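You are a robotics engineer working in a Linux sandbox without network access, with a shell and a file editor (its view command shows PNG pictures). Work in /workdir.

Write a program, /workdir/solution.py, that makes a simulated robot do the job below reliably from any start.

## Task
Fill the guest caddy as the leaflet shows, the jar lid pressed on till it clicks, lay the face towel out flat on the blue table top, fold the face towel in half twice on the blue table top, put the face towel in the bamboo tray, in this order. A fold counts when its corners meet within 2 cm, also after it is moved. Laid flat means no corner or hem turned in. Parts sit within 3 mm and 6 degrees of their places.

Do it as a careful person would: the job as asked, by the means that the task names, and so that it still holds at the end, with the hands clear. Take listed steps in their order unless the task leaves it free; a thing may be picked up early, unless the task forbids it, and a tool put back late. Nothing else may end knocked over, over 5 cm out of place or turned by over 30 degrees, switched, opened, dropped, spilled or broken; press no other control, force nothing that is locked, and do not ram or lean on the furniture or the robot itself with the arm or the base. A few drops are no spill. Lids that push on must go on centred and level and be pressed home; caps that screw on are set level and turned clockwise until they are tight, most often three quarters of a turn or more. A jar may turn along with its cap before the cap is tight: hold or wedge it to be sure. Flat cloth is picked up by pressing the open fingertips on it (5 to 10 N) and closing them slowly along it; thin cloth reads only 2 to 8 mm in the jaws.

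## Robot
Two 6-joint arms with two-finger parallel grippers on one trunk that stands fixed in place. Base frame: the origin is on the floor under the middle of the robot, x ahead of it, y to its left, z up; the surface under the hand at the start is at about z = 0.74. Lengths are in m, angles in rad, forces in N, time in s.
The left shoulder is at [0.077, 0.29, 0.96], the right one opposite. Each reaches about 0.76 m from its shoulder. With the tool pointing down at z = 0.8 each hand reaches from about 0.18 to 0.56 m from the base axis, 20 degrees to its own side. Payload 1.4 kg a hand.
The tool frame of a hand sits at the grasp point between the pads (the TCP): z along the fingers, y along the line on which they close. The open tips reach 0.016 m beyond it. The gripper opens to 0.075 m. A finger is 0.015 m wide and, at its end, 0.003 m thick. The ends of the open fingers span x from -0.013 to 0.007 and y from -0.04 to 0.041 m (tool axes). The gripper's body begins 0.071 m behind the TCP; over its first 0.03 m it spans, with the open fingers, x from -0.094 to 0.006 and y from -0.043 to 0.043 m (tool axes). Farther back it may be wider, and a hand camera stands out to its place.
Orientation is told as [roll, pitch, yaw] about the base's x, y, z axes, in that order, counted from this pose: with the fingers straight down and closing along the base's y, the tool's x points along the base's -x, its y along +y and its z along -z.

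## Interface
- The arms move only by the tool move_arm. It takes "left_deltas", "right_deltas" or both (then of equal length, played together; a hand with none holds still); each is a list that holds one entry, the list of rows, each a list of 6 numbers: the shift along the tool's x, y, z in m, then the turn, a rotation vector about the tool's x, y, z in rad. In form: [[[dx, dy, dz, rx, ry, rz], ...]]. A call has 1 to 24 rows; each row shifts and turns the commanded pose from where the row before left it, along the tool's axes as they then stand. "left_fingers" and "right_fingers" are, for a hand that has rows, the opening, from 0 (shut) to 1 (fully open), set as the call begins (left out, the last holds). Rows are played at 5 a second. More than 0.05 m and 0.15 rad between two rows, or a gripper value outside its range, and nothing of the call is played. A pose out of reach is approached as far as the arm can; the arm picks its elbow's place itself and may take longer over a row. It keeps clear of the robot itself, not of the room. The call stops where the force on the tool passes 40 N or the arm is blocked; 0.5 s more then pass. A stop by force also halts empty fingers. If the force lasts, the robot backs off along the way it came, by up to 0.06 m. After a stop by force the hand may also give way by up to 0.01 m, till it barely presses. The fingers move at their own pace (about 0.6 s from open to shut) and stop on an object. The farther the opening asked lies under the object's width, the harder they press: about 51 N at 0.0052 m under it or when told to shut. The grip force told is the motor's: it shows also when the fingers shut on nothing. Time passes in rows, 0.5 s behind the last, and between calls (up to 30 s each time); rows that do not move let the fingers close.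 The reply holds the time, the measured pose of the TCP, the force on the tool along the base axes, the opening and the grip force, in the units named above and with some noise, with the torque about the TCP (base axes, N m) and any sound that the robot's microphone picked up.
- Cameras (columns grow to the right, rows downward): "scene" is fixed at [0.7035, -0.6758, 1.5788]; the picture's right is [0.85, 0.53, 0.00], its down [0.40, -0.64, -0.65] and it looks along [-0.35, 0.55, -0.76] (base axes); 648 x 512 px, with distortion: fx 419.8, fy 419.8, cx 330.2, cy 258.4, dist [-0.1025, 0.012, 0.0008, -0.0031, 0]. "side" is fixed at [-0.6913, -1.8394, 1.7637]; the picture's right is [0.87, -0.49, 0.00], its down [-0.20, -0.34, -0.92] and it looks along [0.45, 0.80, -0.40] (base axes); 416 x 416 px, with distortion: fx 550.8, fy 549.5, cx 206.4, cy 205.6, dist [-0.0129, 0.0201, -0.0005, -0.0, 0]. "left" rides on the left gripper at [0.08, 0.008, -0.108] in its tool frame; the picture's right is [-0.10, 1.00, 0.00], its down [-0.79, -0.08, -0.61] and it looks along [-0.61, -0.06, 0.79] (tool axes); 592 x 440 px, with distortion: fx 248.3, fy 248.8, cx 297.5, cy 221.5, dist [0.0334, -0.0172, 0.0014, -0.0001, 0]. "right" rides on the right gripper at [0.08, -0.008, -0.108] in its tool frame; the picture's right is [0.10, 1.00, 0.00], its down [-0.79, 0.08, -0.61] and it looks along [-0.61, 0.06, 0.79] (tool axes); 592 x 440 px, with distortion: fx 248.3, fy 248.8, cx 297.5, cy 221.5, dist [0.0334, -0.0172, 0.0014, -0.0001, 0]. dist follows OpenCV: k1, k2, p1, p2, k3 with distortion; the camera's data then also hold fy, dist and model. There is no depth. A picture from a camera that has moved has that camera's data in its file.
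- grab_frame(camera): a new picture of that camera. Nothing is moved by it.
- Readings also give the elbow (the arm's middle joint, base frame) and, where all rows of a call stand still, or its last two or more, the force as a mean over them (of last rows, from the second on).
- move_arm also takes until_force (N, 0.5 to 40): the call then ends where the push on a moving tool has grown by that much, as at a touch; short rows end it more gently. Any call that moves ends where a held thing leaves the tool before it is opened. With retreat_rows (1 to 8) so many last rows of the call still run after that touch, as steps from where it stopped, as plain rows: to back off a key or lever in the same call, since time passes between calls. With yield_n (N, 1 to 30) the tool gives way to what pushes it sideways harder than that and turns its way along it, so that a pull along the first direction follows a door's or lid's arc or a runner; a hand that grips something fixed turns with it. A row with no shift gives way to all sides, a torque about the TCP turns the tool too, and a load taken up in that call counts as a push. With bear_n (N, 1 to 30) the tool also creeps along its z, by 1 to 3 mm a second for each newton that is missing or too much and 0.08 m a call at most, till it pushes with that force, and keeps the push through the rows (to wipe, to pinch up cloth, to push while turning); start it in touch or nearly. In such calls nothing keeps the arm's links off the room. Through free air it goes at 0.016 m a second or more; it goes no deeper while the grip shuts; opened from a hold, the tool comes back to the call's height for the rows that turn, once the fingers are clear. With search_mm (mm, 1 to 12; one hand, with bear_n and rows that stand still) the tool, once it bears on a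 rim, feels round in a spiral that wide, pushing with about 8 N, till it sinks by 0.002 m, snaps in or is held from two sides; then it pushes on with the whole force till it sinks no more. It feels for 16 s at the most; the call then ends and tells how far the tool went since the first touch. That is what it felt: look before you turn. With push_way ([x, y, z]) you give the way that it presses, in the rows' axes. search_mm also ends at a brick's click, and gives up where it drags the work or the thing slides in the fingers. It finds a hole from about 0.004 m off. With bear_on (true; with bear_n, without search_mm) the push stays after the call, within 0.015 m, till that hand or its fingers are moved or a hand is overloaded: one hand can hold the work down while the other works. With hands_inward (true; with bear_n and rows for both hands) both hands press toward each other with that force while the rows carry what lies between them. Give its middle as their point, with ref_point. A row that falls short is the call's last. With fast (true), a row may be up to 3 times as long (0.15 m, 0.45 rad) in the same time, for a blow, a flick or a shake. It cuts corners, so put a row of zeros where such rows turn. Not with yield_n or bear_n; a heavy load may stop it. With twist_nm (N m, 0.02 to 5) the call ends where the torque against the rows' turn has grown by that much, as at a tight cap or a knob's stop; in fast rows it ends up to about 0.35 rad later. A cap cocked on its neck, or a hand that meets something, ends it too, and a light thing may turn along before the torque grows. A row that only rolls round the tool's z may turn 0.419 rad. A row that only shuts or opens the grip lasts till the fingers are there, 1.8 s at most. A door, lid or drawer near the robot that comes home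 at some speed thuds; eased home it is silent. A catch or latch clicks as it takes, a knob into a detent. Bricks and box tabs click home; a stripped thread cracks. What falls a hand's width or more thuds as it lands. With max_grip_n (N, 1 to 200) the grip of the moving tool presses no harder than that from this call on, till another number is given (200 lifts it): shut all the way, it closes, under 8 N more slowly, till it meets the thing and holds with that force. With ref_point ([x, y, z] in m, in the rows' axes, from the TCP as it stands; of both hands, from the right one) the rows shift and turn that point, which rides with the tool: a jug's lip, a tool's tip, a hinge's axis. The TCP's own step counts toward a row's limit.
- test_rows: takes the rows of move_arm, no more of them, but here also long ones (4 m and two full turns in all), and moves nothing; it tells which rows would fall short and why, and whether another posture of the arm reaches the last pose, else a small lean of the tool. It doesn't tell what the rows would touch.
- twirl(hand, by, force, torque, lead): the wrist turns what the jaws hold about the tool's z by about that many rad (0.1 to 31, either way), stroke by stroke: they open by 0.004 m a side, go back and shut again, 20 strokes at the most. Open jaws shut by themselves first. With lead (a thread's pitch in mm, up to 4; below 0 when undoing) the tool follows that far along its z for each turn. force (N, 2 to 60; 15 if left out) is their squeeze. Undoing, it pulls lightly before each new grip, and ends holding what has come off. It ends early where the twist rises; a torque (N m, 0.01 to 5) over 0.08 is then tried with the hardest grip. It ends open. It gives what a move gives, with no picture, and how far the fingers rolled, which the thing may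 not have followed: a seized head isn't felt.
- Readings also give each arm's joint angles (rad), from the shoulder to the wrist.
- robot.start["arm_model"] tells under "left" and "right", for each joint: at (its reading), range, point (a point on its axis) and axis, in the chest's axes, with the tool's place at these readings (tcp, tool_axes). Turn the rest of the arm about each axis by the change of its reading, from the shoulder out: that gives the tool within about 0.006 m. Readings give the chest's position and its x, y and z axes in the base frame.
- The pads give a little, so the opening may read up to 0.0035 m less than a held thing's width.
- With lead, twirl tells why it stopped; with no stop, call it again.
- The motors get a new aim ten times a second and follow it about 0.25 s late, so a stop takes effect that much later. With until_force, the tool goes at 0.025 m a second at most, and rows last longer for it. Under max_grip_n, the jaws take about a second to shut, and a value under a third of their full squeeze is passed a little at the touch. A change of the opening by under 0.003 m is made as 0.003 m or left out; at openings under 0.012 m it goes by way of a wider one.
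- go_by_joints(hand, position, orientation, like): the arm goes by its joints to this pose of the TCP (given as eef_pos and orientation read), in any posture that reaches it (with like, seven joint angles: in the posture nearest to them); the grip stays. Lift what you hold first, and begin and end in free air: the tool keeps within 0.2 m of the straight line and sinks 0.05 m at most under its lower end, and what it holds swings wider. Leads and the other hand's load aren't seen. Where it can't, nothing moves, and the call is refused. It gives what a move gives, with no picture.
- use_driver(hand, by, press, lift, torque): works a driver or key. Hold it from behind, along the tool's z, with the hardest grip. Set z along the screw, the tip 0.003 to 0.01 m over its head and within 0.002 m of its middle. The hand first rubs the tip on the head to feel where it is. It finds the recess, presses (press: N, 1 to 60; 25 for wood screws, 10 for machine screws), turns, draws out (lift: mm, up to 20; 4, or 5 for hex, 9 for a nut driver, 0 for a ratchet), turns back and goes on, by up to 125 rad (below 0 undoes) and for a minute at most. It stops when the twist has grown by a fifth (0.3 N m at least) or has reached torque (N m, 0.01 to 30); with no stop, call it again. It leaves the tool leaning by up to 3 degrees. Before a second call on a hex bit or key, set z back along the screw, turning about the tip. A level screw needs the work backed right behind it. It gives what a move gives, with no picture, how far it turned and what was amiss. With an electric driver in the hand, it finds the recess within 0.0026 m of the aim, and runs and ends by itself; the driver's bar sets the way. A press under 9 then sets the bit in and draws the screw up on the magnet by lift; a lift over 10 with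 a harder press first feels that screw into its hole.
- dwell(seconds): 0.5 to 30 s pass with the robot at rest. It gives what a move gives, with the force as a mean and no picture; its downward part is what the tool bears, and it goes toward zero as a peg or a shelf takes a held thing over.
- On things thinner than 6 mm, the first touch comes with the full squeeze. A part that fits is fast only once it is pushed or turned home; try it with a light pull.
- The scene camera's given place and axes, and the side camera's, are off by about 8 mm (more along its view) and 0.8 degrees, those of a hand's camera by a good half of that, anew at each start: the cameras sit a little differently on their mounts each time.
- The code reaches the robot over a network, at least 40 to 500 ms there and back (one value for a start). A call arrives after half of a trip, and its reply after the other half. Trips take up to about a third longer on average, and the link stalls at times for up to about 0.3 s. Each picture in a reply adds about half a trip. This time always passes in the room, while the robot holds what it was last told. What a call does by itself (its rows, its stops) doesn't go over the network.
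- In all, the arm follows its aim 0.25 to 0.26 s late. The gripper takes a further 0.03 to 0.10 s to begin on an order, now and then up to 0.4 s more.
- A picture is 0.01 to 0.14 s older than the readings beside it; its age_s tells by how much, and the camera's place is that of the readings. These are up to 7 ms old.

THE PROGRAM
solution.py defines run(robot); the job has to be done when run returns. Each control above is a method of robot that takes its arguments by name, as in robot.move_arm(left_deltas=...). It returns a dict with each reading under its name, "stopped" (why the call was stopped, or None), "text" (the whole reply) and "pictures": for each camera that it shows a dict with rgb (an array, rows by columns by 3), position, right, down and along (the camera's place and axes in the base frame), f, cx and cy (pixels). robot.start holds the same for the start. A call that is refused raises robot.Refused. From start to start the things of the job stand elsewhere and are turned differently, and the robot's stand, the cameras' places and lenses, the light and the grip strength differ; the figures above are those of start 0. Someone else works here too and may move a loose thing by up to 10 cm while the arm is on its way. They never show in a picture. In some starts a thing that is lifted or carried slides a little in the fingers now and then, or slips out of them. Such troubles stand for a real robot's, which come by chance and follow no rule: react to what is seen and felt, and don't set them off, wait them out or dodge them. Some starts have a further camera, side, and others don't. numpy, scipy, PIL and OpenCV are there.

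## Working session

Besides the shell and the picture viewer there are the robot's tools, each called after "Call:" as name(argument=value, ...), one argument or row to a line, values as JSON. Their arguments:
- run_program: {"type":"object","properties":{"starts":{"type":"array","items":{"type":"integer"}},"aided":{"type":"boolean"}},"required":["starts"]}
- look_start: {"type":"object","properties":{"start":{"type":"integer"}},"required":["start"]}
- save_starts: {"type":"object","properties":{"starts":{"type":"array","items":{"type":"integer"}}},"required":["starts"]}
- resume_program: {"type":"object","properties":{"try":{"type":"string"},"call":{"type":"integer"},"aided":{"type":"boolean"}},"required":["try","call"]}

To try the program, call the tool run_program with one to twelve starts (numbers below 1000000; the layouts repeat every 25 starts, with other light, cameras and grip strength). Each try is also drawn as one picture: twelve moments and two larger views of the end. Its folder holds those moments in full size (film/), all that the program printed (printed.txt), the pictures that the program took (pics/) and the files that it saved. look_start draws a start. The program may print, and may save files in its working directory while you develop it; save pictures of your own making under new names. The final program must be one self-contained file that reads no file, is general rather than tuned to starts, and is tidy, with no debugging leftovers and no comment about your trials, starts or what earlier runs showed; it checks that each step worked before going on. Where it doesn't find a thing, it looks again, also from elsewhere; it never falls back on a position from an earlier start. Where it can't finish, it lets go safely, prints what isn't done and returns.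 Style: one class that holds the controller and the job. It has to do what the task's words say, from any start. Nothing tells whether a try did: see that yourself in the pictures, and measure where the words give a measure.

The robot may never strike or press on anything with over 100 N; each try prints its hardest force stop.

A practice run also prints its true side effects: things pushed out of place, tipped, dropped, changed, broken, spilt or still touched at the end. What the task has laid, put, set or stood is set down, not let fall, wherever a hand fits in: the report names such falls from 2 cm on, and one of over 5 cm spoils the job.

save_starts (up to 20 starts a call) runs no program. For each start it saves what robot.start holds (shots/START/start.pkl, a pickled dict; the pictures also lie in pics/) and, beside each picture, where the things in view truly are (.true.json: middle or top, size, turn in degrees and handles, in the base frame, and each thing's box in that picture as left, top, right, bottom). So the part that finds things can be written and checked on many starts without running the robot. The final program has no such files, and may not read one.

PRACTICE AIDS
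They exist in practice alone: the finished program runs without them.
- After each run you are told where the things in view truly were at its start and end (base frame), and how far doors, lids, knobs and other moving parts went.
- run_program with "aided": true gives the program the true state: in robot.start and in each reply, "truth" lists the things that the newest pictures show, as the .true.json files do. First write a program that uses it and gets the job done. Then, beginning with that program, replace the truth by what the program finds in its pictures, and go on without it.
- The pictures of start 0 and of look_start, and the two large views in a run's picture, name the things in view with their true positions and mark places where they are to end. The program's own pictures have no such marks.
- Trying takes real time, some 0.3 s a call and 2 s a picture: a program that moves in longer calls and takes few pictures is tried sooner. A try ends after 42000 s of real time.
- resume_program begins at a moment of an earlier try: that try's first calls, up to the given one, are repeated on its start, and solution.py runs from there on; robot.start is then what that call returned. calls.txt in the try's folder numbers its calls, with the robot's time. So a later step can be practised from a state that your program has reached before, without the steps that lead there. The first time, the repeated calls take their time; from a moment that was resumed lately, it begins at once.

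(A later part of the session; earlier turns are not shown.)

```bash
cd /workdir; cat src/20_shapes.py src/65_parts.py; cat dev/t_flip.py dev/lib.py
```

```text
# ---------------------------------------------------------------------------- the things

# Colours as log(red / green) and log(blue / green), counted from the table's, with their spread.
COLOURS = {
    "table": (0.0, 0.0, 0.075, 0.075), "white": (0.125, -0.16, 0.09, 0.11),
    "wood": (0.3, -0.53, 0.17, 0.24), "towel": (0.32, -1.15, 0.25, 0.33),
    "pink": (0.45, -0.04, 0.19, 0.16), "purple": (0.38, 0.38, 0.22, 0.22),
    "teal": (-0.65, -0.09, 0.42, 0.17), "green": (-0.28, -0.54, 0.22, 0.27),
}


def shape(colours, bodies, size, lines=(), period=None):
    """A thing as convex bodies (their corners), with edges that are bright on their left side.

    size is half its length along x and y, and its height; period is the least turn that
    leaves it looking the same, or None for a round thing.
    """
    edges = [resampled(line, 0.004) for line in lines] or [(np.empty((0, 3)), np.empty((0, 3)))]
    return Record(colours=colours, bodies=[np.vstack(body) for body in bodies], period=period,
                  size=np.array(size), edges=np.vstack([e[0] for e in edges]),
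                  ways=np.vstack([e[1] for e in edges]))


# Where each part belongs: along the caddy's y, and the height of its foot over the table.
SEATS = {"dish": (-0.0315, 0.008), "soap": (-0.0315, 0.022), "jar": (0.0335, 0.008),
         "lid": (0.0335, 0.050), "bottle": (-0.0945, 0.008), "mug": (0.0935, 0.008)}
RECESSES = {"dish": (0.0367, 0.0267, 0.0005), "jar": (0.0226,) * 3, "bottle": (0.0167,) * 3,
            "mug": (0.0247,) * 3}
SHAPES = {
    "caddy": shape(["wood"], [[ring(0.048, 0.13, 0.0, z, 4) for z in (0.0, 0.022)]],
                   (0.048, 0.13, 0.022), period=2 * np.pi,
                   lines=[ring(0.048, 0.13, 0.0, 0.022, 4)]
                   + [ring(*size, 0.0205)[::-1] + [0, SEATS[part][0], 0]
                      for part, size in RECESSES.items()]),
    "tray": shape(["wood"], [[ring(0.105, 0.105, 0.011, z) for z in (0.0, 0.022)]],
                  (0.105, 0.105, 0.022), period=np.pi / 2,
                  lines=[ring(0.105, 0.105, 0.011, 0.022), ring(0.1, 0.1, 0.007, 0.022)[::-1]]),
    "dish": shape(["white"], [[ring(0.036, 0.026, 0.003, z, 16) for z in (0.001, 0.0255)]],
                  (0.036, 0.026, 0.026), period=np.pi),
    "soap": shape(["pink"], [[ring(0.028 - d, 0.0185 - d, 0.005 - d, z, 16) for d, z in
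                              ((0.003, 0.0), (0.0, 0.004), (0.0, 0.018), (0.003, 0.022))]],
                  (0.028, 0.0185, 0.022), period=np.pi),
    "jar": shape(["white"], [[circle(0.0218, 0.001), circle(0.0218, 0.043)],
                             [circle(0.0195, 0.043), circle(0.0195, 0.054)]],
                 (0.022, 0.022, 0.054)),
    "lid": shape(["purple"], [[circle(0.023, 0.0), circle(0.023, 0.015)]], (0.023, 0.023, 0.015)),
    "bottle": shape(["green", "white"], [[circle(0.0158, 0.0), circle(0.0158, 0.066)],
                                         [circle(0.01, 0.07), circle(0.01, 0.089)]],
                    (0.016, 0.016, 0.089)),
    "mug": shape(["teal"], [[circle(0.024, 0.0), circle(0.027, 0.085)]], (0.027, 0.027, 0.085)),
}


def hold(name, height, width, depth, bed=("caddy",), force=25.0):
    """How a part is held: the height of the fingers' ends over its foot and its width there;
    how deep it goes into its seat, and what the fingers may come near to there."""
    return Record(height=height, width=width, depth=depth, bed=bed, force=force,
                  rise=SHAPES[name].size[2] - height + 0.03)


HOLDS = {"dish": hold("dish", 0.016, 0.052, 0.014),
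         "soap": hold("soap", 0.011, 0.037, 0.012, ("caddy", "dish")),
         "jar": hold("jar", 0.028, 0.044, 0.014),
         "lid": hold("lid", 0.004, 0.046, 0.012, ("jar",)),
         "bottle": hold("bottle", 0.042, 0.032, 0.014),
         "mug": hold("mug", 0.064, 0.053, 0.014)}

# The open finger on the side of +y as its camera sees it: up the back, over the tip, down the pad.
FINGER_LINE = np.array([
    [0.006, 0.0523, -0.0289], [0.006, 0.0478, -0.0189], [0.006, 0.0444, -0.0089],
    [0.006, 0.0428, 0.0011], [0.007, 0.0401, 0.0111], [0.0072, 0.0375, 0.0111],
    [-0.007, 0.0375, 0.0111], [-0.0146, 0.0375, 0.0031], [-0.0275, 0.0376, -0.0149]])


def on_table(x, y):
    return 0.12 < x < 0.85 and -0.8 < y < 0.7

    # ------------------------------------------------------------------------ the caddy's parts

    def seat(self, name):
        """The pose in which a part belongs."""
        caddy, (along, height) = self.things["caddy"], SEATS[name]
        return Record(p=caddy.p + caddy.axes @ [0.0, along, height], axes=caddy.axes)

    def hold_pose(self, name, thing, yaw, pitch):
        axes = tool_axes(yaw, pitch)
        return thing.p + HOLDS[name].height * UP - axes @ PAD, axes

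    def best_hold(self, name, thing, pitch, slack, but):
        """The yaw at which the left hand best gets round a part, and how good that is."""
        facing = self.bearing("left", thing.p)
        yaws = facing + np.arange(-2.0, 2.01, 0.2)
        if SHAPES[name].period:
            yaws = heading(thing.axes[:, 0]) + np.array([0.0, np.pi])
        best, solids = (-1.0, 0.0), self.solids(name, *but)
        for yaw in sorted(wrap(yaws - facing) + facing, key=lambda y: abs(y - facing / 2)):
            bias = 0.002 * abs(yaw - facing / 2)
            if best[0] > 0.014 - bias:
                break
            room = self.room("left", self.hold_pose(name, thing, yaw, pitch),
                             HOLDS[name].width + slack, HOLDS[name].rise, solids)
            best = max(best, (min(room, 0.014) - bias, yaw))
        return best

    def plan_hold(self, name, goal):
        """The hand's pitch, its yaw at the part, and its yaw at the goal; None if none will do."""
        plans = []
        for pitch in PITCHES:
            take, yaw = self.best_hold(name, self.things[name], pitch, 0.024, ())
            put, put_yaw = self.best_hold(name, goal, pitch, 0.01, HOLDS[name].bed)
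            if min(take, put) > -0.5:
                plans.append((min(take, put) + 0.2 * (take + put) - 0.008 * abs(pitch),
                              Record(pitch=pitch, yaw=yaw, put_yaw=put_yaw, take=take, put=put)))
        return max(plans, key=lambda plan: plan[0])[1] if plans else None

    def pick(self, name, goal):
        """Takes a part off the table in a hold that also suits its goal."""
        hand, hold = "left", HOLDS[name]
        opening = min(OPENING, hold.width + 0.024)
        for _ in range(5):
            if name not in self.things:
                self.find([name])
            plan, before = self.plan_hold(name, goal), self.things[name]
            if plan is None:
                raise Trouble(f"no way to take the {name}")
            pose = self.hold_pose(name, before, plan.yaw, plan.pitch)
            self.travel({hand: raised(pose, hold.rise)}, opening)
            view = self.look(hand)
            if not self.see_part([view], name, before.p):
                del self.things[name]
                continue
            self.fit_part(view, name)
            thing = self.things[name]
            turn = wrap(heading(thing.axes[:, 0]) - heading(before.axes[:, 0]), np.pi)
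            turn *= bool(SHAPES[name].period)
            if norm(thing.p - before.p) < 0.012 and abs(turn) < 0.25:
                break
        else:
            raise Trouble(f"the {name} does not stay put")
        pose = self.hold_pose(name, thing, plan.yaw + turn, plan.pitch)
        self.go(hand, raised(pose, hold.rise - 0.005), raised(pose, 0.002), step=0.015)
        self.settle(hand, pose, 0.002, 2)
        self.fit_part(self.look(hand), name)
        p, axes = self.pose(hand)
        thing = self.things[name]
        self.grip({hand: 0.0}, max_grip_n=hold.force)
        if abs(self.reading[hand + "_opening"] - hold.width + 0.001) > 0.005:
            self.grip({hand: opening}, rows=2)
            self.go(hand, raised(pose, hold.rise), step=0.02)
            raise Trouble(f"missed the {name}")
        across = yawed(heading(axes[:, 1]) - np.pi / 2)
        middle = (thing.p + hold.height * UP - p) @ axes * [1, 0, 1]
        self.held[name] = Record(hand=hand, p=middle - hold.height * axes[2], axes=axes.T @ across,
                                 spread=np.diag([0.01, 0.04, 0.02, 0.002, 0.0007, 0.0015]) ** 2)
        stop = self.go(hand, raised(pose, hold.rise), step=0.015)
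        if stop:
            raise Trouble(stop)
        return plan

    def see_held(self, view, name):
        """Fits the part in the fingers."""
        grip = self.held[name]
        turn = np.kron(np.eye(2), view.tool)
        fit = fit_thing(view, name, view.tcp + view.tool @ grip.p, view.tool @ grip.axes,
                        turn @ grip.spread @ turn.T, self.covered(view, name))
        if fit.share > 0.4:
            grip.p, grip.axes = (fit.p - view.tcp) @ view.tool, view.tool.T @ fit.axes
        return fit

    def carry_pose(self, name, goal, yaw):
        """The pose of the hand, facing about this way, that has the held part at the goal."""
        grip = self.held[name]
        axes = goal.axes @ grip.axes.T
        turn = wrap(yaw - heading(axes[:, 1]) + np.pi / 2)
        if SHAPES[name].period:
            turn = np.pi * round(turn / np.pi)
        axes = yawed(turn) @ axes
        return goal.p - axes @ grip.p, axes

    def insert(self, name, yaw):
        """Sets the held part into its seat."""
        hand, hold = "left", HOLDS[name]
        over = hold.depth + 0.008
        self.travel({hand: raised(self.carry_pose(name, self.seat(name), yaw), over + 0.008)})
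        for _ in range(2):
            self.see_held(self.look(hand), name)
            pose = self.carry_pose(name, self.seat(name), yaw)
            self.go(hand, raised(pose, over), step=0.01)
            self.settle(hand, raised(pose, over))
        self.go(hand, pose, step=0.005, press=4.0, rest=1)
        self.look(hand)
        if self.pose(hand)[0][2] - pose[0][2] > hold.depth / 2:
            self.play({hand: [self.aims[hand]] * 2}, bear_n=8.0, search_mm=5.0,
                      push_way=(-self.pose(hand)[1][2]).tolist())
            self.look(hand)
        if name == "lid":
            for force in (12.0, 22.0, 32.0):
                self.go(hand, self.pose(hand), press=force, rest=1)
        self.go(hand, self.pose(hand))
        self.grip({hand: hold.width + 0.01}, rows=2)
        del self.held[name]
        self.things[name] = self.seat(name)
        self.go(hand, raised(self.pose(hand), hold.rise), step=0.015)
        self.look(hand)

    def fill_caddy(self):
        for name in SEATS:
            self.insert(name, self.pick(name, self.seat(name)).put_yaw)
from t_plan import *
def ta(yaw,pitch,roll): return yawed(yaw) @ rot([roll, 0.0, 0.0]) @ rot([0.0, -pitch, 0.0]) @ DOWN
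def full_job(s):
    J,T=true_job(s)
    for n in SEATS: J.things[n]=J.seat(n)
    if 'tray' not in J.things: J.things['tray']=Record(p=J.things['caddy'].p+[-.075,-.66,0],axes=np.eye(3))
    return J
def ok(J,xy,z,yaw,pitch,roll,o=.04,hand='right',but=()):
    pose=tip_at(xy,z,ta(yaw,pitch,roll))
    if hand_points(*pose,o)[:len(HAND_BODY),2].min()<.748: return 'T'
    if not J.reaches(hand,pose,raised(pose,.04),opening=o): return 'r'
    if gaps(hand_points(*pose,o),J.solids(*but)).min()<.005: return 's'
    return '.'
if __name__=='__main__':
  for s in [1,2,3,5,7,12,14,18,19,21,22]:
    J=full_job(s); sq=J.towel_place(); a=heading(sq[3]-sq[0]); ax=yawed(a)[:2,:2]
    print(s,'front %.3f'%J.table_front,'near',sq[0],sq[1],'yaw %.1f'%a)
    for turn in (0,.3):
      R=yawed(a+turn)[:2,:2]; mid=(sq[0]+sq[1])/2+ax[:,0]*(.075+.147*np.sin(turn)); out=[]
      for off in (.02,):
        L,Rr=mid+R@[off,.147],mid+R@[off,-.147]
        for p in (0,.15,.3,.45,.6):
            out.append('%.2f %s%s%s%s'%(p,ok(J,L,.745,a+turn,p,-.25),ok(J,L,.745,a+turn,p,-.45),ok(J,mid+R@[off,0],.84,a+turn,p,.2),ok(J,Rr,.755,a+turn,p,.8)))
      t=J.things['tray'].p
      print('   turn',turn,' | '.join(out),' tray',[ok(J,t[:2]+[.02,-.065],.765,0,p,.6,.02,but=['tray']) for p in (0,.2,.4)])
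import glob,sys,pickle,json,os,time
sys.path.insert(0,'/workdir/dev')
open('/tmp/all.py','w').write(''.join(open(_f).read() for _f in sorted(glob.glob('/workdir/src/*.py'))))
exec(compile(open('/tmp/all.py').read(),'/tmp/all.py','exec'))
from cam import load, truth
from montage import montage
np.set_printoptions(precision=2,suppress=True,linewidth=200)
NAMES={'soap dish':'dish','guest soap':'soap','balm jar':'jar','jar lid':'lid','lotion bottle':'bottle','tooth mug':'mug','guest caddy':'caddy','bamboo tray':'tray','leaflet':'leaflet'}
def rpy(o): return Rotation.from_euler('xyz',o).as_matrix()@DOWN
def bgr(v): return np.ascontiguousarray(np.clip(v['rgb'] if isinstance(v,dict) else v.rgb,0,255).astype(np.uint8)[...,::-1])
def true_pose(t):
    return np.array([t['centre'][0],t['centre'][1],t['foot_top_z'][0]]),yawed(np.radians(t['yaw']+90))
def big(v,s=3): return cv2.resize(bgr(v),None,fx=s,fy=s,interpolation=cv2.INTER_CUBIC)
def dots(o,uv,s=3,col=(0,0,255),r=1):
    for a in np.reshape(uv,(-1,2)):
        if np.abs(a).max()<5000: cv2.circle(o,tuple(((a+0.5)*s-0.5).round().astype(int).tolist()),r,col,-1)

def log(*a): print(*a)
def run_log(r):
    D=pickle.load(open(glob.glob(f'/workdir/runs/{r}/log.pkl')[0],'rb'))
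    for n,kw,rr in D['calls']:
        for p in (rr.get('pictures') or {}).values(): p['rgb']=cv2.imdecode(p['rgb'],1)
    return D
class Fake:
    def __init__(s,start): s.start=start
    def grab_frame(s,camera): return s.r
def replay(r,upto=None):
    "yields (call number, job, view, reply) for each hand picture"
    D=run_log(r); rb=Fake(D['start']); J=GuestCaddyJob(rb)
    for i,(n,kw,rr) in enumerate(D['calls'][:upto]):
        if n=='grab_frame':
            if kw['camera'] in HANDS: rb.r=rr; yield i+1,J,J.look(kw['camera']),rr
        elif 'left_eef_pos' in rr: J.reading=rr
def top(views,c,half=0.25,z=0.744,s=1000):
    g=np.moveaxis(np.mgrid[c[0]+half:c[0]-half:-1/s,c[1]+half:c[1]-half:-1/s],0,-1)
    ims=[sample(v.rgb,project(v,np.dstack([g,np.full(g.shape[:2],z)]))) for v in views]
    o=np.ascontiguousarray(np.max(ims,0).astype(np.uint8)[...,::-1])
    return o,(lambda p:((np.array(c[:2])+half-np.array(p)[...,:2])*s)[...,::-1])
def towel_truth(rr): return next((t for t in rr.get('truth') or [] if t['name']=='face towel'),None)
def draw_cloth(views,cl,t=None,half=0.22):
    o,px=top(views,cl.middle,half)
    dots(o,px(cl.points[cl.seen][::4]),1,(0,255,0),0); dots(o,px(cl.points[~cl.seen][::4]),1,(0,0,255),1)
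    for c in cloth_corners(cl):
        cv2.line(o,tuple(px(c.xy).astype(int).tolist()),tuple(px(c.xy+.03*c.inward).astype(int).tolist()),(255,0,0),2); cv2.putText(o,'%.1f'%c.doubt,tuple((px(c.xy-.01*c.inward)+[-20,0]).astype(int).tolist()),0,.4,(120,0,0),1)
    H=hems(cl)[:2]
    for k,h in enumerate(H):
        a,b=[px(e.xy).astype(int) for e in h.ends]; cv2.line(o,tuple(a.tolist()),tuple(b.tolist()),(255,0,255),2-k); cv2.putText(o,'%.1f'%h.doubt,tuple(((a+b)//2).tolist()),0,.5,(0,0,0),2)
    if t:
        for i,c in enumerate(t['own_corners']): dots(o,px(c),1,(0,0,255),3); cv2.putText(o,str(i),tuple((px(c)+4).astype(int).tolist()),0,.5,(0,0,255),1)
    return o
def layout(s):
    T={}
    for k in (s%25+25,s%25):
        if k<40: T.update(truth(k))
    return T
class Replayer:
    "feeds a run's logged replies to the present code, whatever it asks; stops at the first call of another kind"
    Refused=RuntimeError
    def __init__(s,r): s.D=run_log(r); s.start=s.D['start']; s.i=0
def states(r):
    return pickle.load(open(f'/workdir/runs/{r}/states.pkl','rb'))
def job_at(D,S,k):
    "the job as it was just before grab_frame call k, with a robot that returns that picture"
    J=GuestCaddyJob.__new__(GuestCaddyJob); vars(J).update(pickle.loads(S[k])); J.robot=Fake(D['start']); J.robot.r=D['calls'][k-1][2]
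    if 'arms' not in D: D['arms']=GuestCaddyJob(J.robot).arms
    J.arms=D['arms']; return J
def restore(r,call,D=None):
    D=D or run_log(r); J=job_at(D,states(r),call)
    return J,D['calls'][call-1][1]['camera'],J.robot.r
def overlay(J,v,s=2,crop=(0,300)):
    o=big(v,s)
    for n,t in J.things.items():
        if n in J.held: g=J.held[n]; t=Record(p=v.tcp+v.tool@g.p,axes=v.tool@g.axes)
        if overlap(v,n,v.dark.astype(np.float32),v.dark*0,t.p,t.axes)[1]<.05: continue
        pts=bright_edges(v,n,t.p,t.axes)[0] if len(SHAPES[n].edges) else outline(v,n,t.p,t.axes)[0]
        dots(o,project(v,pts),s,(0,0,255) if n in J.held else (255,0,0),1)
    return o[crop[0]*s:crop[1]*s]
```

```bash
cd /workdir; cat src/30_vision.py
```

```text
# ---------------------------------------------------------------------------- pictures

def make_view(picture):
    """A picture with its lens and its camera's place; axes holds right, down and along as rows."""
    axes = np.array([picture["right"], picture["down"], picture["along"]], float)
    matrix = np.array([[picture["f"], 0.0, picture["cx"]],
                       [0.0, picture.get("fy", picture["f"]), picture["cy"]], [0.0, 0.0, 1.0]])
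    return Record(rgb=np.asarray(picture["rgb"], np.float32), matrix=matrix,
                  dist=np.array(picture.get("dist", np.zeros(5)), float),
                  place=np.array(picture["position"], float), axes=rot(rotvec(axes)), masks={})


def project(view, points):
    local = (points - view.place) @ view.axes.T
    depth = np.maximum(local[..., 2], 1e-3)
    x, y = local[..., 0] / depth, local[..., 1] / depth
    k1, k2, p1, p2, k3 = view.dist
    r2 = np.minimum(x * x + y * y, 2.6)
    radial = 1 + r2 * (k1 + r2 * (k2 + r2 * k3))
    xy = np.stack([x * radial + 2 * p1 * x * y + p2 * (r2 + 2 * x * x),
                   y * radial + 2 * p2 * x * y + p1 * (r2 + 2 * y * y)], -1)
    return np.clip(xy, -8, 8) * np.diag(view.matrix)[:2] + view.matrix[:2, 2]


def on_plane(view, pixels, z):
    """Where the rays through the pixels meet the level z."""
    xy = cv2.undistortPoints(np.array(pixels, float).reshape(-1, 1, 2), view.matrix, view.dist)
    rays = np.column_stack([xy[:, 0], np.ones(len(xy))]) @ view.axes
    return view.place + rays * ((z - view.place[2]) / np.minimum(rays[:, 2:], -1e-3))


def sample(image, pixels, outside=0.0):
    """The image at the given places, an array of shape (n, 2) or (n, m, 2)."""
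    pixels = np.asarray(pixels, np.float32)
    grid = pixels.reshape(len(pixels), -1, 2)
    values = cv2.remap(image, grid[..., 0], grid[..., 1], cv2.INTER_LINEAR,
                       borderMode=cv2.BORDER_CONSTANT, borderValue=(outside,) * 3)
    return values.reshape(pixels.shape[:-1] + image.shape[2:])


def in_picture(view, pixels, border=3):
    size = np.array(view.rgb.shape[1::-1])
    return ((pixels >= border) & (pixels < size - border)).all(-1)


def glare(view):
    """The share of the picture's upper half that is overexposed."""
    return (view.rgb[:len(view.rgb) // 2, :, 1] > 250).mean()


def table_colour(view):
    """The colour of the table top in this picture, or None where too little of it shows."""
    grid = np.mgrid[0.3:0.6:0.006, -0.45:0.5:0.006].reshape(2, -1).T
    pixels = project(view, np.column_stack([grid, np.full(len(grid), TABLE)]))
    pixels = pixels[in_picture(view, pixels)]
    if len(pixels) < 300:
        return None
    colours = sample(cv2.blur(view.rgb, (3, 3)), pixels) + 4
    chroma = np.log(colours[:, [0, 2]] / colours[:, [1]])
    bluish = (chroma[:, 1] - chroma[:, 0] > -0.08) & (chroma[:, 0] > -0.35) \
        & (chroma[:, 0] < 0.12) & (chroma[:, 1] < 0.25) & (colours[:, 1] > 75)
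    if bluish.sum() < max(250, 0.3 * len(pixels)):
        return None
    middle = np.median(chroma[bluish], 0)
    return np.median(colours[bluish & (norm(chroma - middle) < 0.06)], 0)


def balance(view, table):
    """Gives the view its colours as counted from the table's, and marks what is dark grey."""
    logs = np.log((cv2.GaussianBlur(view.rgb, (0, 0), 0.9) + 4) / table.astype(np.float32))
    view.red, view.blue = logs[..., 0] - logs[..., 1], logs[..., 2] - logs[..., 1]
    view.light = logs[..., 1]
    grey = (np.abs(view.red - 0.1) < 0.2) & (np.abs(view.blue + 0.12) < 0.22)
    dark = (grey & (view.light < -0.75)).astype(np.uint8)
    view.dark = cv2.morphologyEx(dark, cv2.MORPH_OPEN, np.ones((3, 3), np.uint8))


def colour_mask(view, colours):
    """How well each pixel agrees with one of the colours, from 0 to 1."""
    for colour in colours:
        if colour not in view.masks:
            red, blue, red_spread, blue_spread = COLOURS[colour]
            redder, bluer = view.red - red, view.blue - blue
            if colour in ("wood", "towel", "white"):
                # Channels at their limit make warm colours look greyer than they are.
                redder -= np.minimum(redder, 0.0) * (view.rgb[..., 0] > 248)
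                bluer -= np.clip(bluer, 0.0, 0.22) * (view.rgb[..., 1] > 250)
            far = (redder / red_spread) ** 2 + (bluer / blue_spread) ** 2
            view.masks[colour] = ((1 - view.dark) / (1 + far ** 3)).astype(np.float32)
    return np.maximum.reduce([view.masks[colour] for colour in colours])


def draw_bodies(canvas, view, bodies, p, axes, corner=(0, 0)):
    for body in bodies:
        hull = cv2.convexHull((project(view, body @ axes.T + p) - corner).astype(np.float32))
        cv2.fillConvexPoly(canvas, np.round(hull * 8).astype(np.int32), 1, shift=3)


def hidden_by(view, things, grow=3):
    """Mask of the hand and of the things, each given as (name, place, axes)."""
    canvas = view.own.copy()
    for name, p, axes in things:
        draw_bodies(canvas, view, SHAPES[name].bodies, p, axes)
    return cv2.dilate(canvas, np.ones((2 * grow + 1,) * 2, np.uint8))


def overlap(view, name, mask, hidden, p, axes):
    """How well the thing at this pose covers the mask (1 at best), and how much of it shows."""
    pixels = project(view, np.vstack(SHAPES[name].bodies) @ axes.T + p)
    low, high = np.floor(pixels.min(0)).astype(int) - 6, np.ceil(pixels.max(0)).astype(int) + 7
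    first, last = np.maximum(low, 0), np.minimum(high, mask.shape[::-1])
    if (last - first < 8).any():
        return -1.0, 0.0
    canvas = np.zeros((last - first)[::-1], np.uint8)
    draw_bodies(canvas, view, SHAPES[name].bodies, p, axes, first)
    window = np.s_[first[1]:last[1], first[0]:last[0]]
    free = 1 - hidden[window]
    inside = (canvas & free).astype(bool)
    around = (cv2.dilate(canvas, np.ones((9, 9), np.uint8)) & free).astype(bool) & ~inside
    area = cv2.contourArea(cv2.convexHull(pixels.astype(np.float32)))
    shown = inside.sum() / max(area, canvas.sum(), 1.0)
    if shown < 0.3 or around.sum() < 10:
        return -1.0, shown
    return float(mask[window][inside].mean() - mask[window][around].mean()), shown


def locate(view, name, seeds, hidden, z=TABLE):
    """The upright pose near one of the seeds (x, y, yaw) at which the thing fits best."""
    mask = colour_mask(view, SHAPES[name].colours)
    lever = SHAPES[name].size[:2].max()
    moves = np.diag([1.0, 1.0, 1.0 / lever])[:3 if SHAPES[name].period else 2]

    def score(pose):
        value, shown = overlap(view, name, mask, hidden, at(pose, z), yawed(pose[2]))
        return value - 0.3 * max(0.0, 0.8 - shown)

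    def climb(value, pose, steps):
        for step in steps:
            for _ in range(8):
                tries = [pose + sign * step * move for move in moves for sign in (1, -1)]
                values = [score(other) for other in tries]
                if max(values) <= value:
                    break
                value, pose = max(values), tries[int(np.argmax(values))]
        return value, pose

    found = sorted(((score(seed), seed) for seed in np.array(seeds, float)), key=lambda f: -f[0])
    found = [climb(*f, (0.012, 0.006)) for f in found[:4] if f[0] > -0.9]
    if not found:
        return None
    value, pose = climb(*max(found, key=lambda f: f[0]), (0.003, 0.0015))
    return Record(p=at(pose, z), axes=yawed(pose[2]), score=value)


def blob_seeds(view, name, hidden, allowed):
    """Poses worth trying for a thing: the thick spots of its colour at allowed places."""
    model = SHAPES[name]
    mask = (colour_mask(view, model.colours[:1]) > 0.5) & (hidden == 0)
    mask = cv2.morphologyEx(mask.astype(np.uint8), cv2.MORPH_OPEN, np.ones((3, 3), np.uint8))
    count, _, stats, middles = cv2.connectedComponentsWithStats(mask)
    pixels = [middles[i] for i in range(1, count) if stats[i, cv2.CC_STAT_AREA] > 25]
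    depth = cv2.distanceTransform(mask, cv2.DIST_L2, 3)
    peaks = np.argwhere((depth > 3) & (depth >= cv2.dilate(depth, np.ones((13, 13)))))[:, ::-1]
    pixels += list(peaks[np.unique(peaks // 8, axis=0, return_index=True)[1]])
    if not pixels:
        return []
    yaws = np.arange(0.0, min(model.period, np.pi), np.pi / 8) if model.period else [0.0]
    places = on_plane(view, pixels, TABLE + model.size[2] / 2)
    return [(x, y, yaw) for x, y, _ in places if allowed(x, y) for yaw in yaws]


def outline(view, name, p, axes):
    """Points on the thing's outline in this view, with the outward way at each in the picture."""
    bodies = [body @ axes.T + p for body in SHAPES[name].bodies]
    flats = [project(view, body).astype(np.float32) for body in bodies]
    orders = [cv2.convexHull(flat, returnPoints=False).ravel() for flat in flats]
    step = max(0.002, 2.5 * norm(p - view.place) / view.matrix[0, 0])
    points, normals = [], []
    for body, order in zip(bodies, orders):
        where, ways = resampled(body[order], step)
        pixels = project(view, where)
        keep = np.ones(len(where), bool)
        for flat, other in zip(flats, orders):
            if other is not order:
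                keep &= [cv2.pointPolygonTest(flat[other], tuple(u), True) < -2 for u in pixels]
        points.append(where[keep])
        normals.append(-turned_left(unit(project(view, where + 1e-4 * ways) - pixels))[keep])
    return np.vstack(points), np.vstack(normals)


def bright_edges(view, name, p, axes):
    """Like outline, for the thing's inner edges; of a recess only the walls that face the view."""
    points, ways = SHAPES[name].edges @ axes.T + p, SHAPES[name].ways @ axes.T
    outward = np.cross(ways, axes[:, 2])
    sight = view.place - points
    facing = (sight * outward).sum(1) > 0.15 * (sight @ axes[:, 2])
    rim = SHAPES[name].edges[:, 2] > SHAPES[name].size[2] - 1e-4
    points, ways = points[facing | rim], ways[facing | rim]
    return points, turned_left(unit(project(view, points + 1e-4 * ways) - project(view, points)))


def find_edges(view, pixels, normals, span, mask, hidden):
    """How far along each normal the edge lies, and a weight for it.

    With a mask the edge is where that colour ends; without, where the brightness drops.
    """
    steps = np.arange(-span - 3, span + 3.01, 0.5)
    line = pixels[:, None] + steps[:, None] * normals[:, None]
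    aside = turned_left(normals)[:, None]
    colours = sum(sample(view.rgb, line + shift * aside) for shift in (-1, 0, 1)) / 3
    drop = (colours[:, 4:-8] + colours[:, 5:-7] - colours[:, 7:-5] - colours[:, 8:-4]) / 2
    if mask is None:
        strength = (drop[..., 0] - 0.3 * drop[..., 2]) / 25
    else:
        share = sample(mask, line)
        ending = np.clip(share[:, :-12] - 0.8 * share[:, 12:], 0, 1)
        strength = ending * norm(drop) / 30 if span <= 3 else share[:, 3:-9] - share[:, 9:-3]
    steps = steps[6:-6]
    best = np.argmax((strength * (1 - 0.3 * (steps / span) ** 2))[:, 1:-1], 1) + 1
    a, b, c = (strength[np.arange(len(best)), best + i] for i in (-1, 0, 1))
    offsets = steps[best] + 0.5 * np.clip(0.5 * (a - c) / np.minimum(a - 2 * b + c, -1e-9), -1, 1)
    found = pixels + offsets[:, None] * normals
    shown = in_picture(view, found) & (sample(hidden, found, 1) == 0)
    return offsets, np.clip(1.5 * b - 0.15, 0, 1) * shown, shown


def fit_edges(view, edges_at, p, axes, spread, spans, hidden, start=None):
    """Turns and shifts a thing till its edges lie on the picture's.

    edges_at(p, axes, span) lists (points, normals, mask).  spread is the covariance of the turn
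    about p and the shift, as known before; start is a nearer pose to begin from.
    """
    prior = np.linalg.inv(spread)
    twist = np.zeros(6) if start is None else \
        np.concatenate([rotvec(start.axes @ axes.T), start.p - p])
    for span in spans:
        here, turned = p + twist[3:], rot(twist[:3]) @ axes
        groups = []
        for points, normals, mask in edges_at(here, turned, span):
            if len(points):
                pixels = project(view, points)
                moved = [np.cross(e, points - here) for e in np.eye(3)] + list(np.eye(3))
                slope = np.column_stack([
                    ((project(view, points + 1e-5 * m) - pixels) * normals).sum(1) / 1e-5
                    for m in moved])
                groups.append((slope, *find_edges(view, pixels, normals, span, mask, hidden)))
        slope, offsets, weights, shown = (np.concatenate(g) for g in zip(*groups))
        step, noise = np.zeros(6), 0.8 + 0.35 * (span - 2)
        for scale in (1.0, 0.6, 0.4, 0.3, 0.3):
            trust = weights / (1 + ((offsets - slope @ step) / (scale * span)) ** 2) ** 2
            information = prior + slope.T @ (slope * trust[:, None]) / noise ** 2
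            step = np.linalg.solve(information,
                                   slope.T @ (trust * offsets) / noise ** 2 - prior @ twist)
        twist = twist + step
    agree = (weights > 0.2) & (np.abs(offsets - slope @ step) < 0.8)
    return Record(p=p + twist[3:], axes=rot(twist[:3]) @ axes, twist=twist,
                  spread=np.linalg.inv(information), count=int(agree.sum()),
                  share=agree.sum() / max(shown.sum(), 1))


def fit_thing(view, name, p, axes, spread, hidden, start=None, spans=(7, 4, 3, 2, 2)):
    mask = colour_mask(view, SHAPES[name].colours)

    def edges_at(here, turned, span):
        if len(SHAPES[name].edges) and span <= 3:
            return [(*bright_edges(view, name, here, turned), None)]
        return [(*outline(view, name, here, turned), mask)]

    return fit_edges(view, edges_at, p, axes, spread, spans, hidden, start)


def fit_fingers(view, tcp, axes, spread):
    """The pose of the open hand as its own camera sees it."""
    mask = cv2.GaussianBlur(view.dark.astype(np.float32), (0, 0), 0.7)
    fingers = [resampled(line, 0.0012, closed=False)
               for line in (FINGER_LINE, FINGER_LINE[::-1] * [1, -1, 1])]
    where, ways = (np.vstack(part) for part in zip(*fingers))

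    def edges_at(here, turned, span):
        points = where @ turned.T + here
        along = project(view, points + 1e-4 * ways @ turned.T) - project(view, points)
        return [(points, turned_left(unit(along)), mask)]

    return fit_edges(view, edges_at, tcp, axes, spread, (22, 14, 8, 4, 3, 2, 2),
                     np.zeros_like(view.dark))
```

```bash
cd /workdir; for r in 022 023 024 025; do ls -d runs/${r}_* | head -1; grep -h "^ARGS\|foldA(J\|ridge_spot(J, '" runs/${r}_*/solution.py | grep -v "^def" | cut -c1-230 | sort -u | head -5; done; dev/lg.sh 044 'LAYERS|shift|correct|hang|top|free|laid' 210; cat dev/t_plan.py | head -14
```

```text
runs/022_start1
    spots = {'left': ridge_spot(J, 'left', c[0], c[3], inset, bias), 'right': ridge_spot(J, 'right', c[1], c[2], inset, bias)}
    spots = {'right': ridge_spot(J, 'right', c[0], c[1], inset, bias)}
ARGS={};ARGS2=dict(roll=0.85,low=0.025)
runs/023_start1
    spots = {'left': ridge_spot(J, 'left', c[0], c[3], inset, bias), 'right': ridge_spot(J, 'right', c[1], c[2], inset, bias)}
    spots = {'right': ridge_spot(J, 'right', c[0], c[1], inset, bias)}
runs/024_start1
    spots = {'left': ridge_spot(J, 'left', c[0], c[3], inset, bias, pitch=0.3), 'right': ridge_spot(J, 'right', c[1], c[2], inset, bias, pitch=0.3)}
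    spots = {'right': ridge_spot(J, 'right', c[0], c[1], inset, bias)}
ARGS=dict(bias=0.005);ARGS2=dict(roll=0.85,low=0.025)
runs/025_start1
    spots = {'left': ridge_spot(J, 'left', c[0], c[3], inset, bias, pitch=0.3), 'right': ridge_spot(J, 'right', c[1], c[2], inset, bias, pitch=0.3)}
    spots = {'right': ridge_spot(J, 'right', c[0], c[1], inset, bias)}
ARGS={}
== 1
[180 299] hang [[389,-65,1063],[405,-37,783],[406,-51,765],[388,-68,1052]] open 0.09 near [3,14,14,3] wide 35 [74.9,3.9] []
[184 309] top [[503,-54,870],[298,-49,754],[276,-66,743],[498,-60,860]] open 0.38 near [8,28,28,8] wide 227 [74.9,3.9] []
[185 309] shift [-44,0]
[191 316] correct 4 3
[193 318] laid [[280,-57,760],[299,-47,750],[278,-64,743],[279,-64,755]] open 0.26 near [7,21,1,1] wide 27 [74.9,3.9] [[298,-118,762]]
[194 318] held LAYERS along [4,-15,6,5] across [-1,-11,6,6] z [20,10,3,15] wide 27
[197 322] free [[282,-51,762],[299,-46,749],[277,-63,743],[278,-60,754]] open 0.26 near [10,18,3,3] wide 28 [74.9,23.8] []
[198 322] QUARTER LAYERS along [-2,15,-7,-6] across [4,9,-8,-5] z [22,9,3,14] wide 28
from lib import *
def true_job(s):
    J=GuestCaddyJob(Fake(load(s%25))); T=layout(s)
    if 'guest caddy' not in T:
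        t=T['bamboo tray']['centre']; T['guest caddy']=dict(centre=[t[0]+.075,t[1]+.66],foot_top_z=[.74],yaw=-90)
    c=T['guest caddy']['centre']; T.setdefault('leaflet',dict(centre=[c[0]+.19,c[1]-.06,.87],yaw=-90))
    for k,t in T.items():
        if NAMES.get(k) in SHAPES: p,a=true_pose(t); J.things[NAMES[k]]=Record(p=p,axes=a)
    t=T['leaflet']; a=yawed(np.radians(t['yaw']+90)); m=np.array(t['centre'])-a[:,0]*.0965
    J.leaflet=leaflet_solid(np.array([m-.21*a[:,1],m+.21*a[:,1]])[:,:2],np.ones((9,9),np.float32))
    J.table_front=J.things['caddy'].p[0]+.1-.375
    return J,T
if __name__=='__main__':
  for s in [1,2,5,7,8,9,11,12,14,18,19,20,21,22,24]:
```

```bash
cd /workdir; cut -c1-200 runs/044_start1/log.txt | head -8; for r in 033 034 035 036; do echo "-- $r"; tail -12 runs/${r}_start1/solution.py | grep -E "ARGS|flip3|transfer" | cut -c1-260; grep -E "pinched|free|LAYERS|HALF|hang" runs/${r}_start1/log.txt | cut -c1-150 | head -7; done
```

```text
[167 0] half [[282, -54, 749], [574, -53, 743], [577, -66, 743], [284, -59, 743]] open 0.51 near [5, 13, 13, 5] wide 295 [74.9, 74.9] []
[174 290] settle err [1.5, 1.7, 0.1] 
[177 294] pinched [[280, -60, 753], [569, -52, 743], [573, -65, 743], [281, -65, 747]] open 0.49 near [5, 14, 14, 5] wide 293 [74.9, 6.6] [[298, -119, 749]]
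[180 299] hang [[389, -65, 1063], [405, -37, 783], [406, -51, 765], [388, -68, 1052]] open 0.09 near [3, 14, 14, 3] wide 35 [74.9, 3.9] []
[184 309] top [[503, -54, 870], [298, -49, 754], [276, -66, 743], [498, -60, 860]] open 0.38 near [8, 28, 28, 8] wide 227 [74.9, 3.9] []
[185 309] shift [-44, 0]
[187 313] over [[334, -57, 849], [298, -49, 753], [275, -66, 743], [332, -62, 841]] open 0.27 near [5, 29, 29, 5] wide 60 [74.9, 3.9] []
[189 316] landing [[282, -56, 778], [297, -48, 750], [275, -65, 743], [282, -63, 775]] open 0.26 near [7, 17, 7, 7] wide 28 [74.9, 3.9] [[296, -120, 786]]
-- 033
ARGS=[('left','L',dict(stages=[(.044,.25,-.008),(0,.25,.02,.008)],across=.045)),('left','L',dict(stages=[(.05,.22,-.008),(0,.22,.026,.008)],across=.045)),('left','L',dict(stages=[(.046,.25,-.008),(.016,.15,.015,.007),(.016,.6,.012,0),(0,.6,.018,.005)],across=.
    for hand, end, k in ARGS:
[172 281] pinched [[491, -7, 764], [493, -284, 743], [483, -288, 743], [485, -5, 758]] open 0.5 near [6, 11, 11, 6] wide 283 [3.9, 74.9] [[449, -20, 7
[183 294] free [[489, 14, 749], [494, -283, 743], [483, -287, 743], [484, 11, 743]] open 0.52 near [6, 12, 12, 6] wide 301 [30.0, 74.9] []
[195 304] pinched [[488, 7, 769], [498, -268, 743], [487, -274, 745], [482, 8, 760]] open 0.48 near [6, 13, 13, 6] wide 282 [4.7, 74.9] [[444, -8, 750
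[206 317] free [[487, 30, 749], [499, -261, 743], [488, -269, 746], [484, 24, 743]] open 0.51 near [7, 14, 14, 7] wide 299 [30.0, 74.9] []
[221 332] pinched [[479, 29, 771], [500, -250, 743], [489, -261, 747], [482, 24, 746]] open 0.5 near [6, 16, 16, 6] wide 290 [3.9, 74.9] [[444, 8, 750
[232 346] free [[482, 50, 750], [500, -244, 743], [489, -256, 748], [487, 34, 743]] open 0.5 near [17, 16, 16, 17] wide 306 [29.6, 74.9] []
[243 362] pinched [[470, 45, 778], [503, -224, 743], [490, -244, 748], [485, 49, 750]] open 0.48 near [16, 24, 24, 16] wide 293 [74.9, 5.5] [[440, 31,
-- 034
ARGS=[dict(stages=[(.047,.23,-.006),(0,.23,.024,.008)],pitch=.3,press=7,across=.055,short=.018,low=.02,roll=.6),dict(stages=[(.052,.45,-.008),(0,.45,.026,.018)],press=7)]
    way, inw, yaw = flip3(J, **ARGS[0])
    if len(ARGS) > 1: transfer(J, way, inw, **ARGS[1]); J.park('right'); snap(J, 'end')
[168 274] pinched [[485, 5, 757], [491, -272, 743], [480, -278, 745], [475, 7, 749]] open 0.47 near [10, 13, 13, 10] wide 285 [74.9, 4.3] [[439, -18, 
[181 287] free [[494, -274, 749], [492, -273, 743], [481, -279, 744], [490, -247, 759]] open 0.27 near [2, 2, 13, 26] wide 33 [74.9, 24.2] []
[193 300] pinched [[490, -268, 763], [485, -270, 753], [472, -270, 755], [485, -249, 760]] open 0.25 near [5, 5, 13, 20] wide 25 [74.9, 6.2] [[432, -2
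[195 304] hang [[490, -154, 960], [485, -165, 950], [472, -162, 948], [486, -137, 942]] open 0.14 near [12, 12, 13, 17] wide 29 [74.9, 5.9] []
[204 319] free [[377, -552, 752], [375, -543, 748], [372, -530, 752], [406, -546, 763]] open 0.25 near [9, 9, 13, 30] wide 38 [74.9, 29.6] []
-- 035
ARGS=[dict(stages=[(.036,.25,-.007),(0,.25,.012,.007),(0,.4,.014,.022,.005),(.016,.4,.016,.006,.005),(0,.4,.021,.008,.002)],pitch=.3,press=6,across=.065,short=.018,low=.02,roll=.6,looks=True)]
    way, inw, yaw = flip3(J, **ARGS[0])
    if len(ARGS) > 1: transfer(J, way, inw, **ARGS[1]); J.park('right'); snap(J, 'end')
[176 279] pinched [[482, 4, 761], [490, -285, 743], [480, -289, 743], [466, 1, 747]] open 0.48 near [16, 11, 11, 16] wide 293 [74.9, 3.9] [[422, -22, 
[189 293] free [[503, -285, 755], [493, -292, 743], [483, -296, 743], [500, -264, 761]] open 0.28 near [12, 11, 11, 21] wide 36 [74.9, 24.2] []
-- 036
ARGS=[dict(stages=[(.058,.19,-.006),(.034,.3,.004),(0,.3,.018,.006)],pitch=.3,press=6,across=.055,short=.036,low=.018,roll=.6,looks=True,rel_open=.03,out=((.02,.008),(.05,.016),(.06,.05)))]
    way, inw, yaw = flip3(J, **ARGS[0])
    if len(ARGS) > 1: transfer(J, way, inw, **ARGS[1]); J.park('right'); snap(J, 'end')
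[172 278] pinched [[474, 14, 743], [492, -277, 743], [481, -286, 746], [478, 0, 747]] open 0.49 near [15, 14, 14, 15] wide 300 [74.9, 4.3] [[436, -18,
[185 293] free [[501, -275, 758], [491, -282, 743], [480, -291, 745], [488, -244, 760]] open 0.28 near [12, 12, 14, 34] wide 48 [74.9, 30.0] []
```

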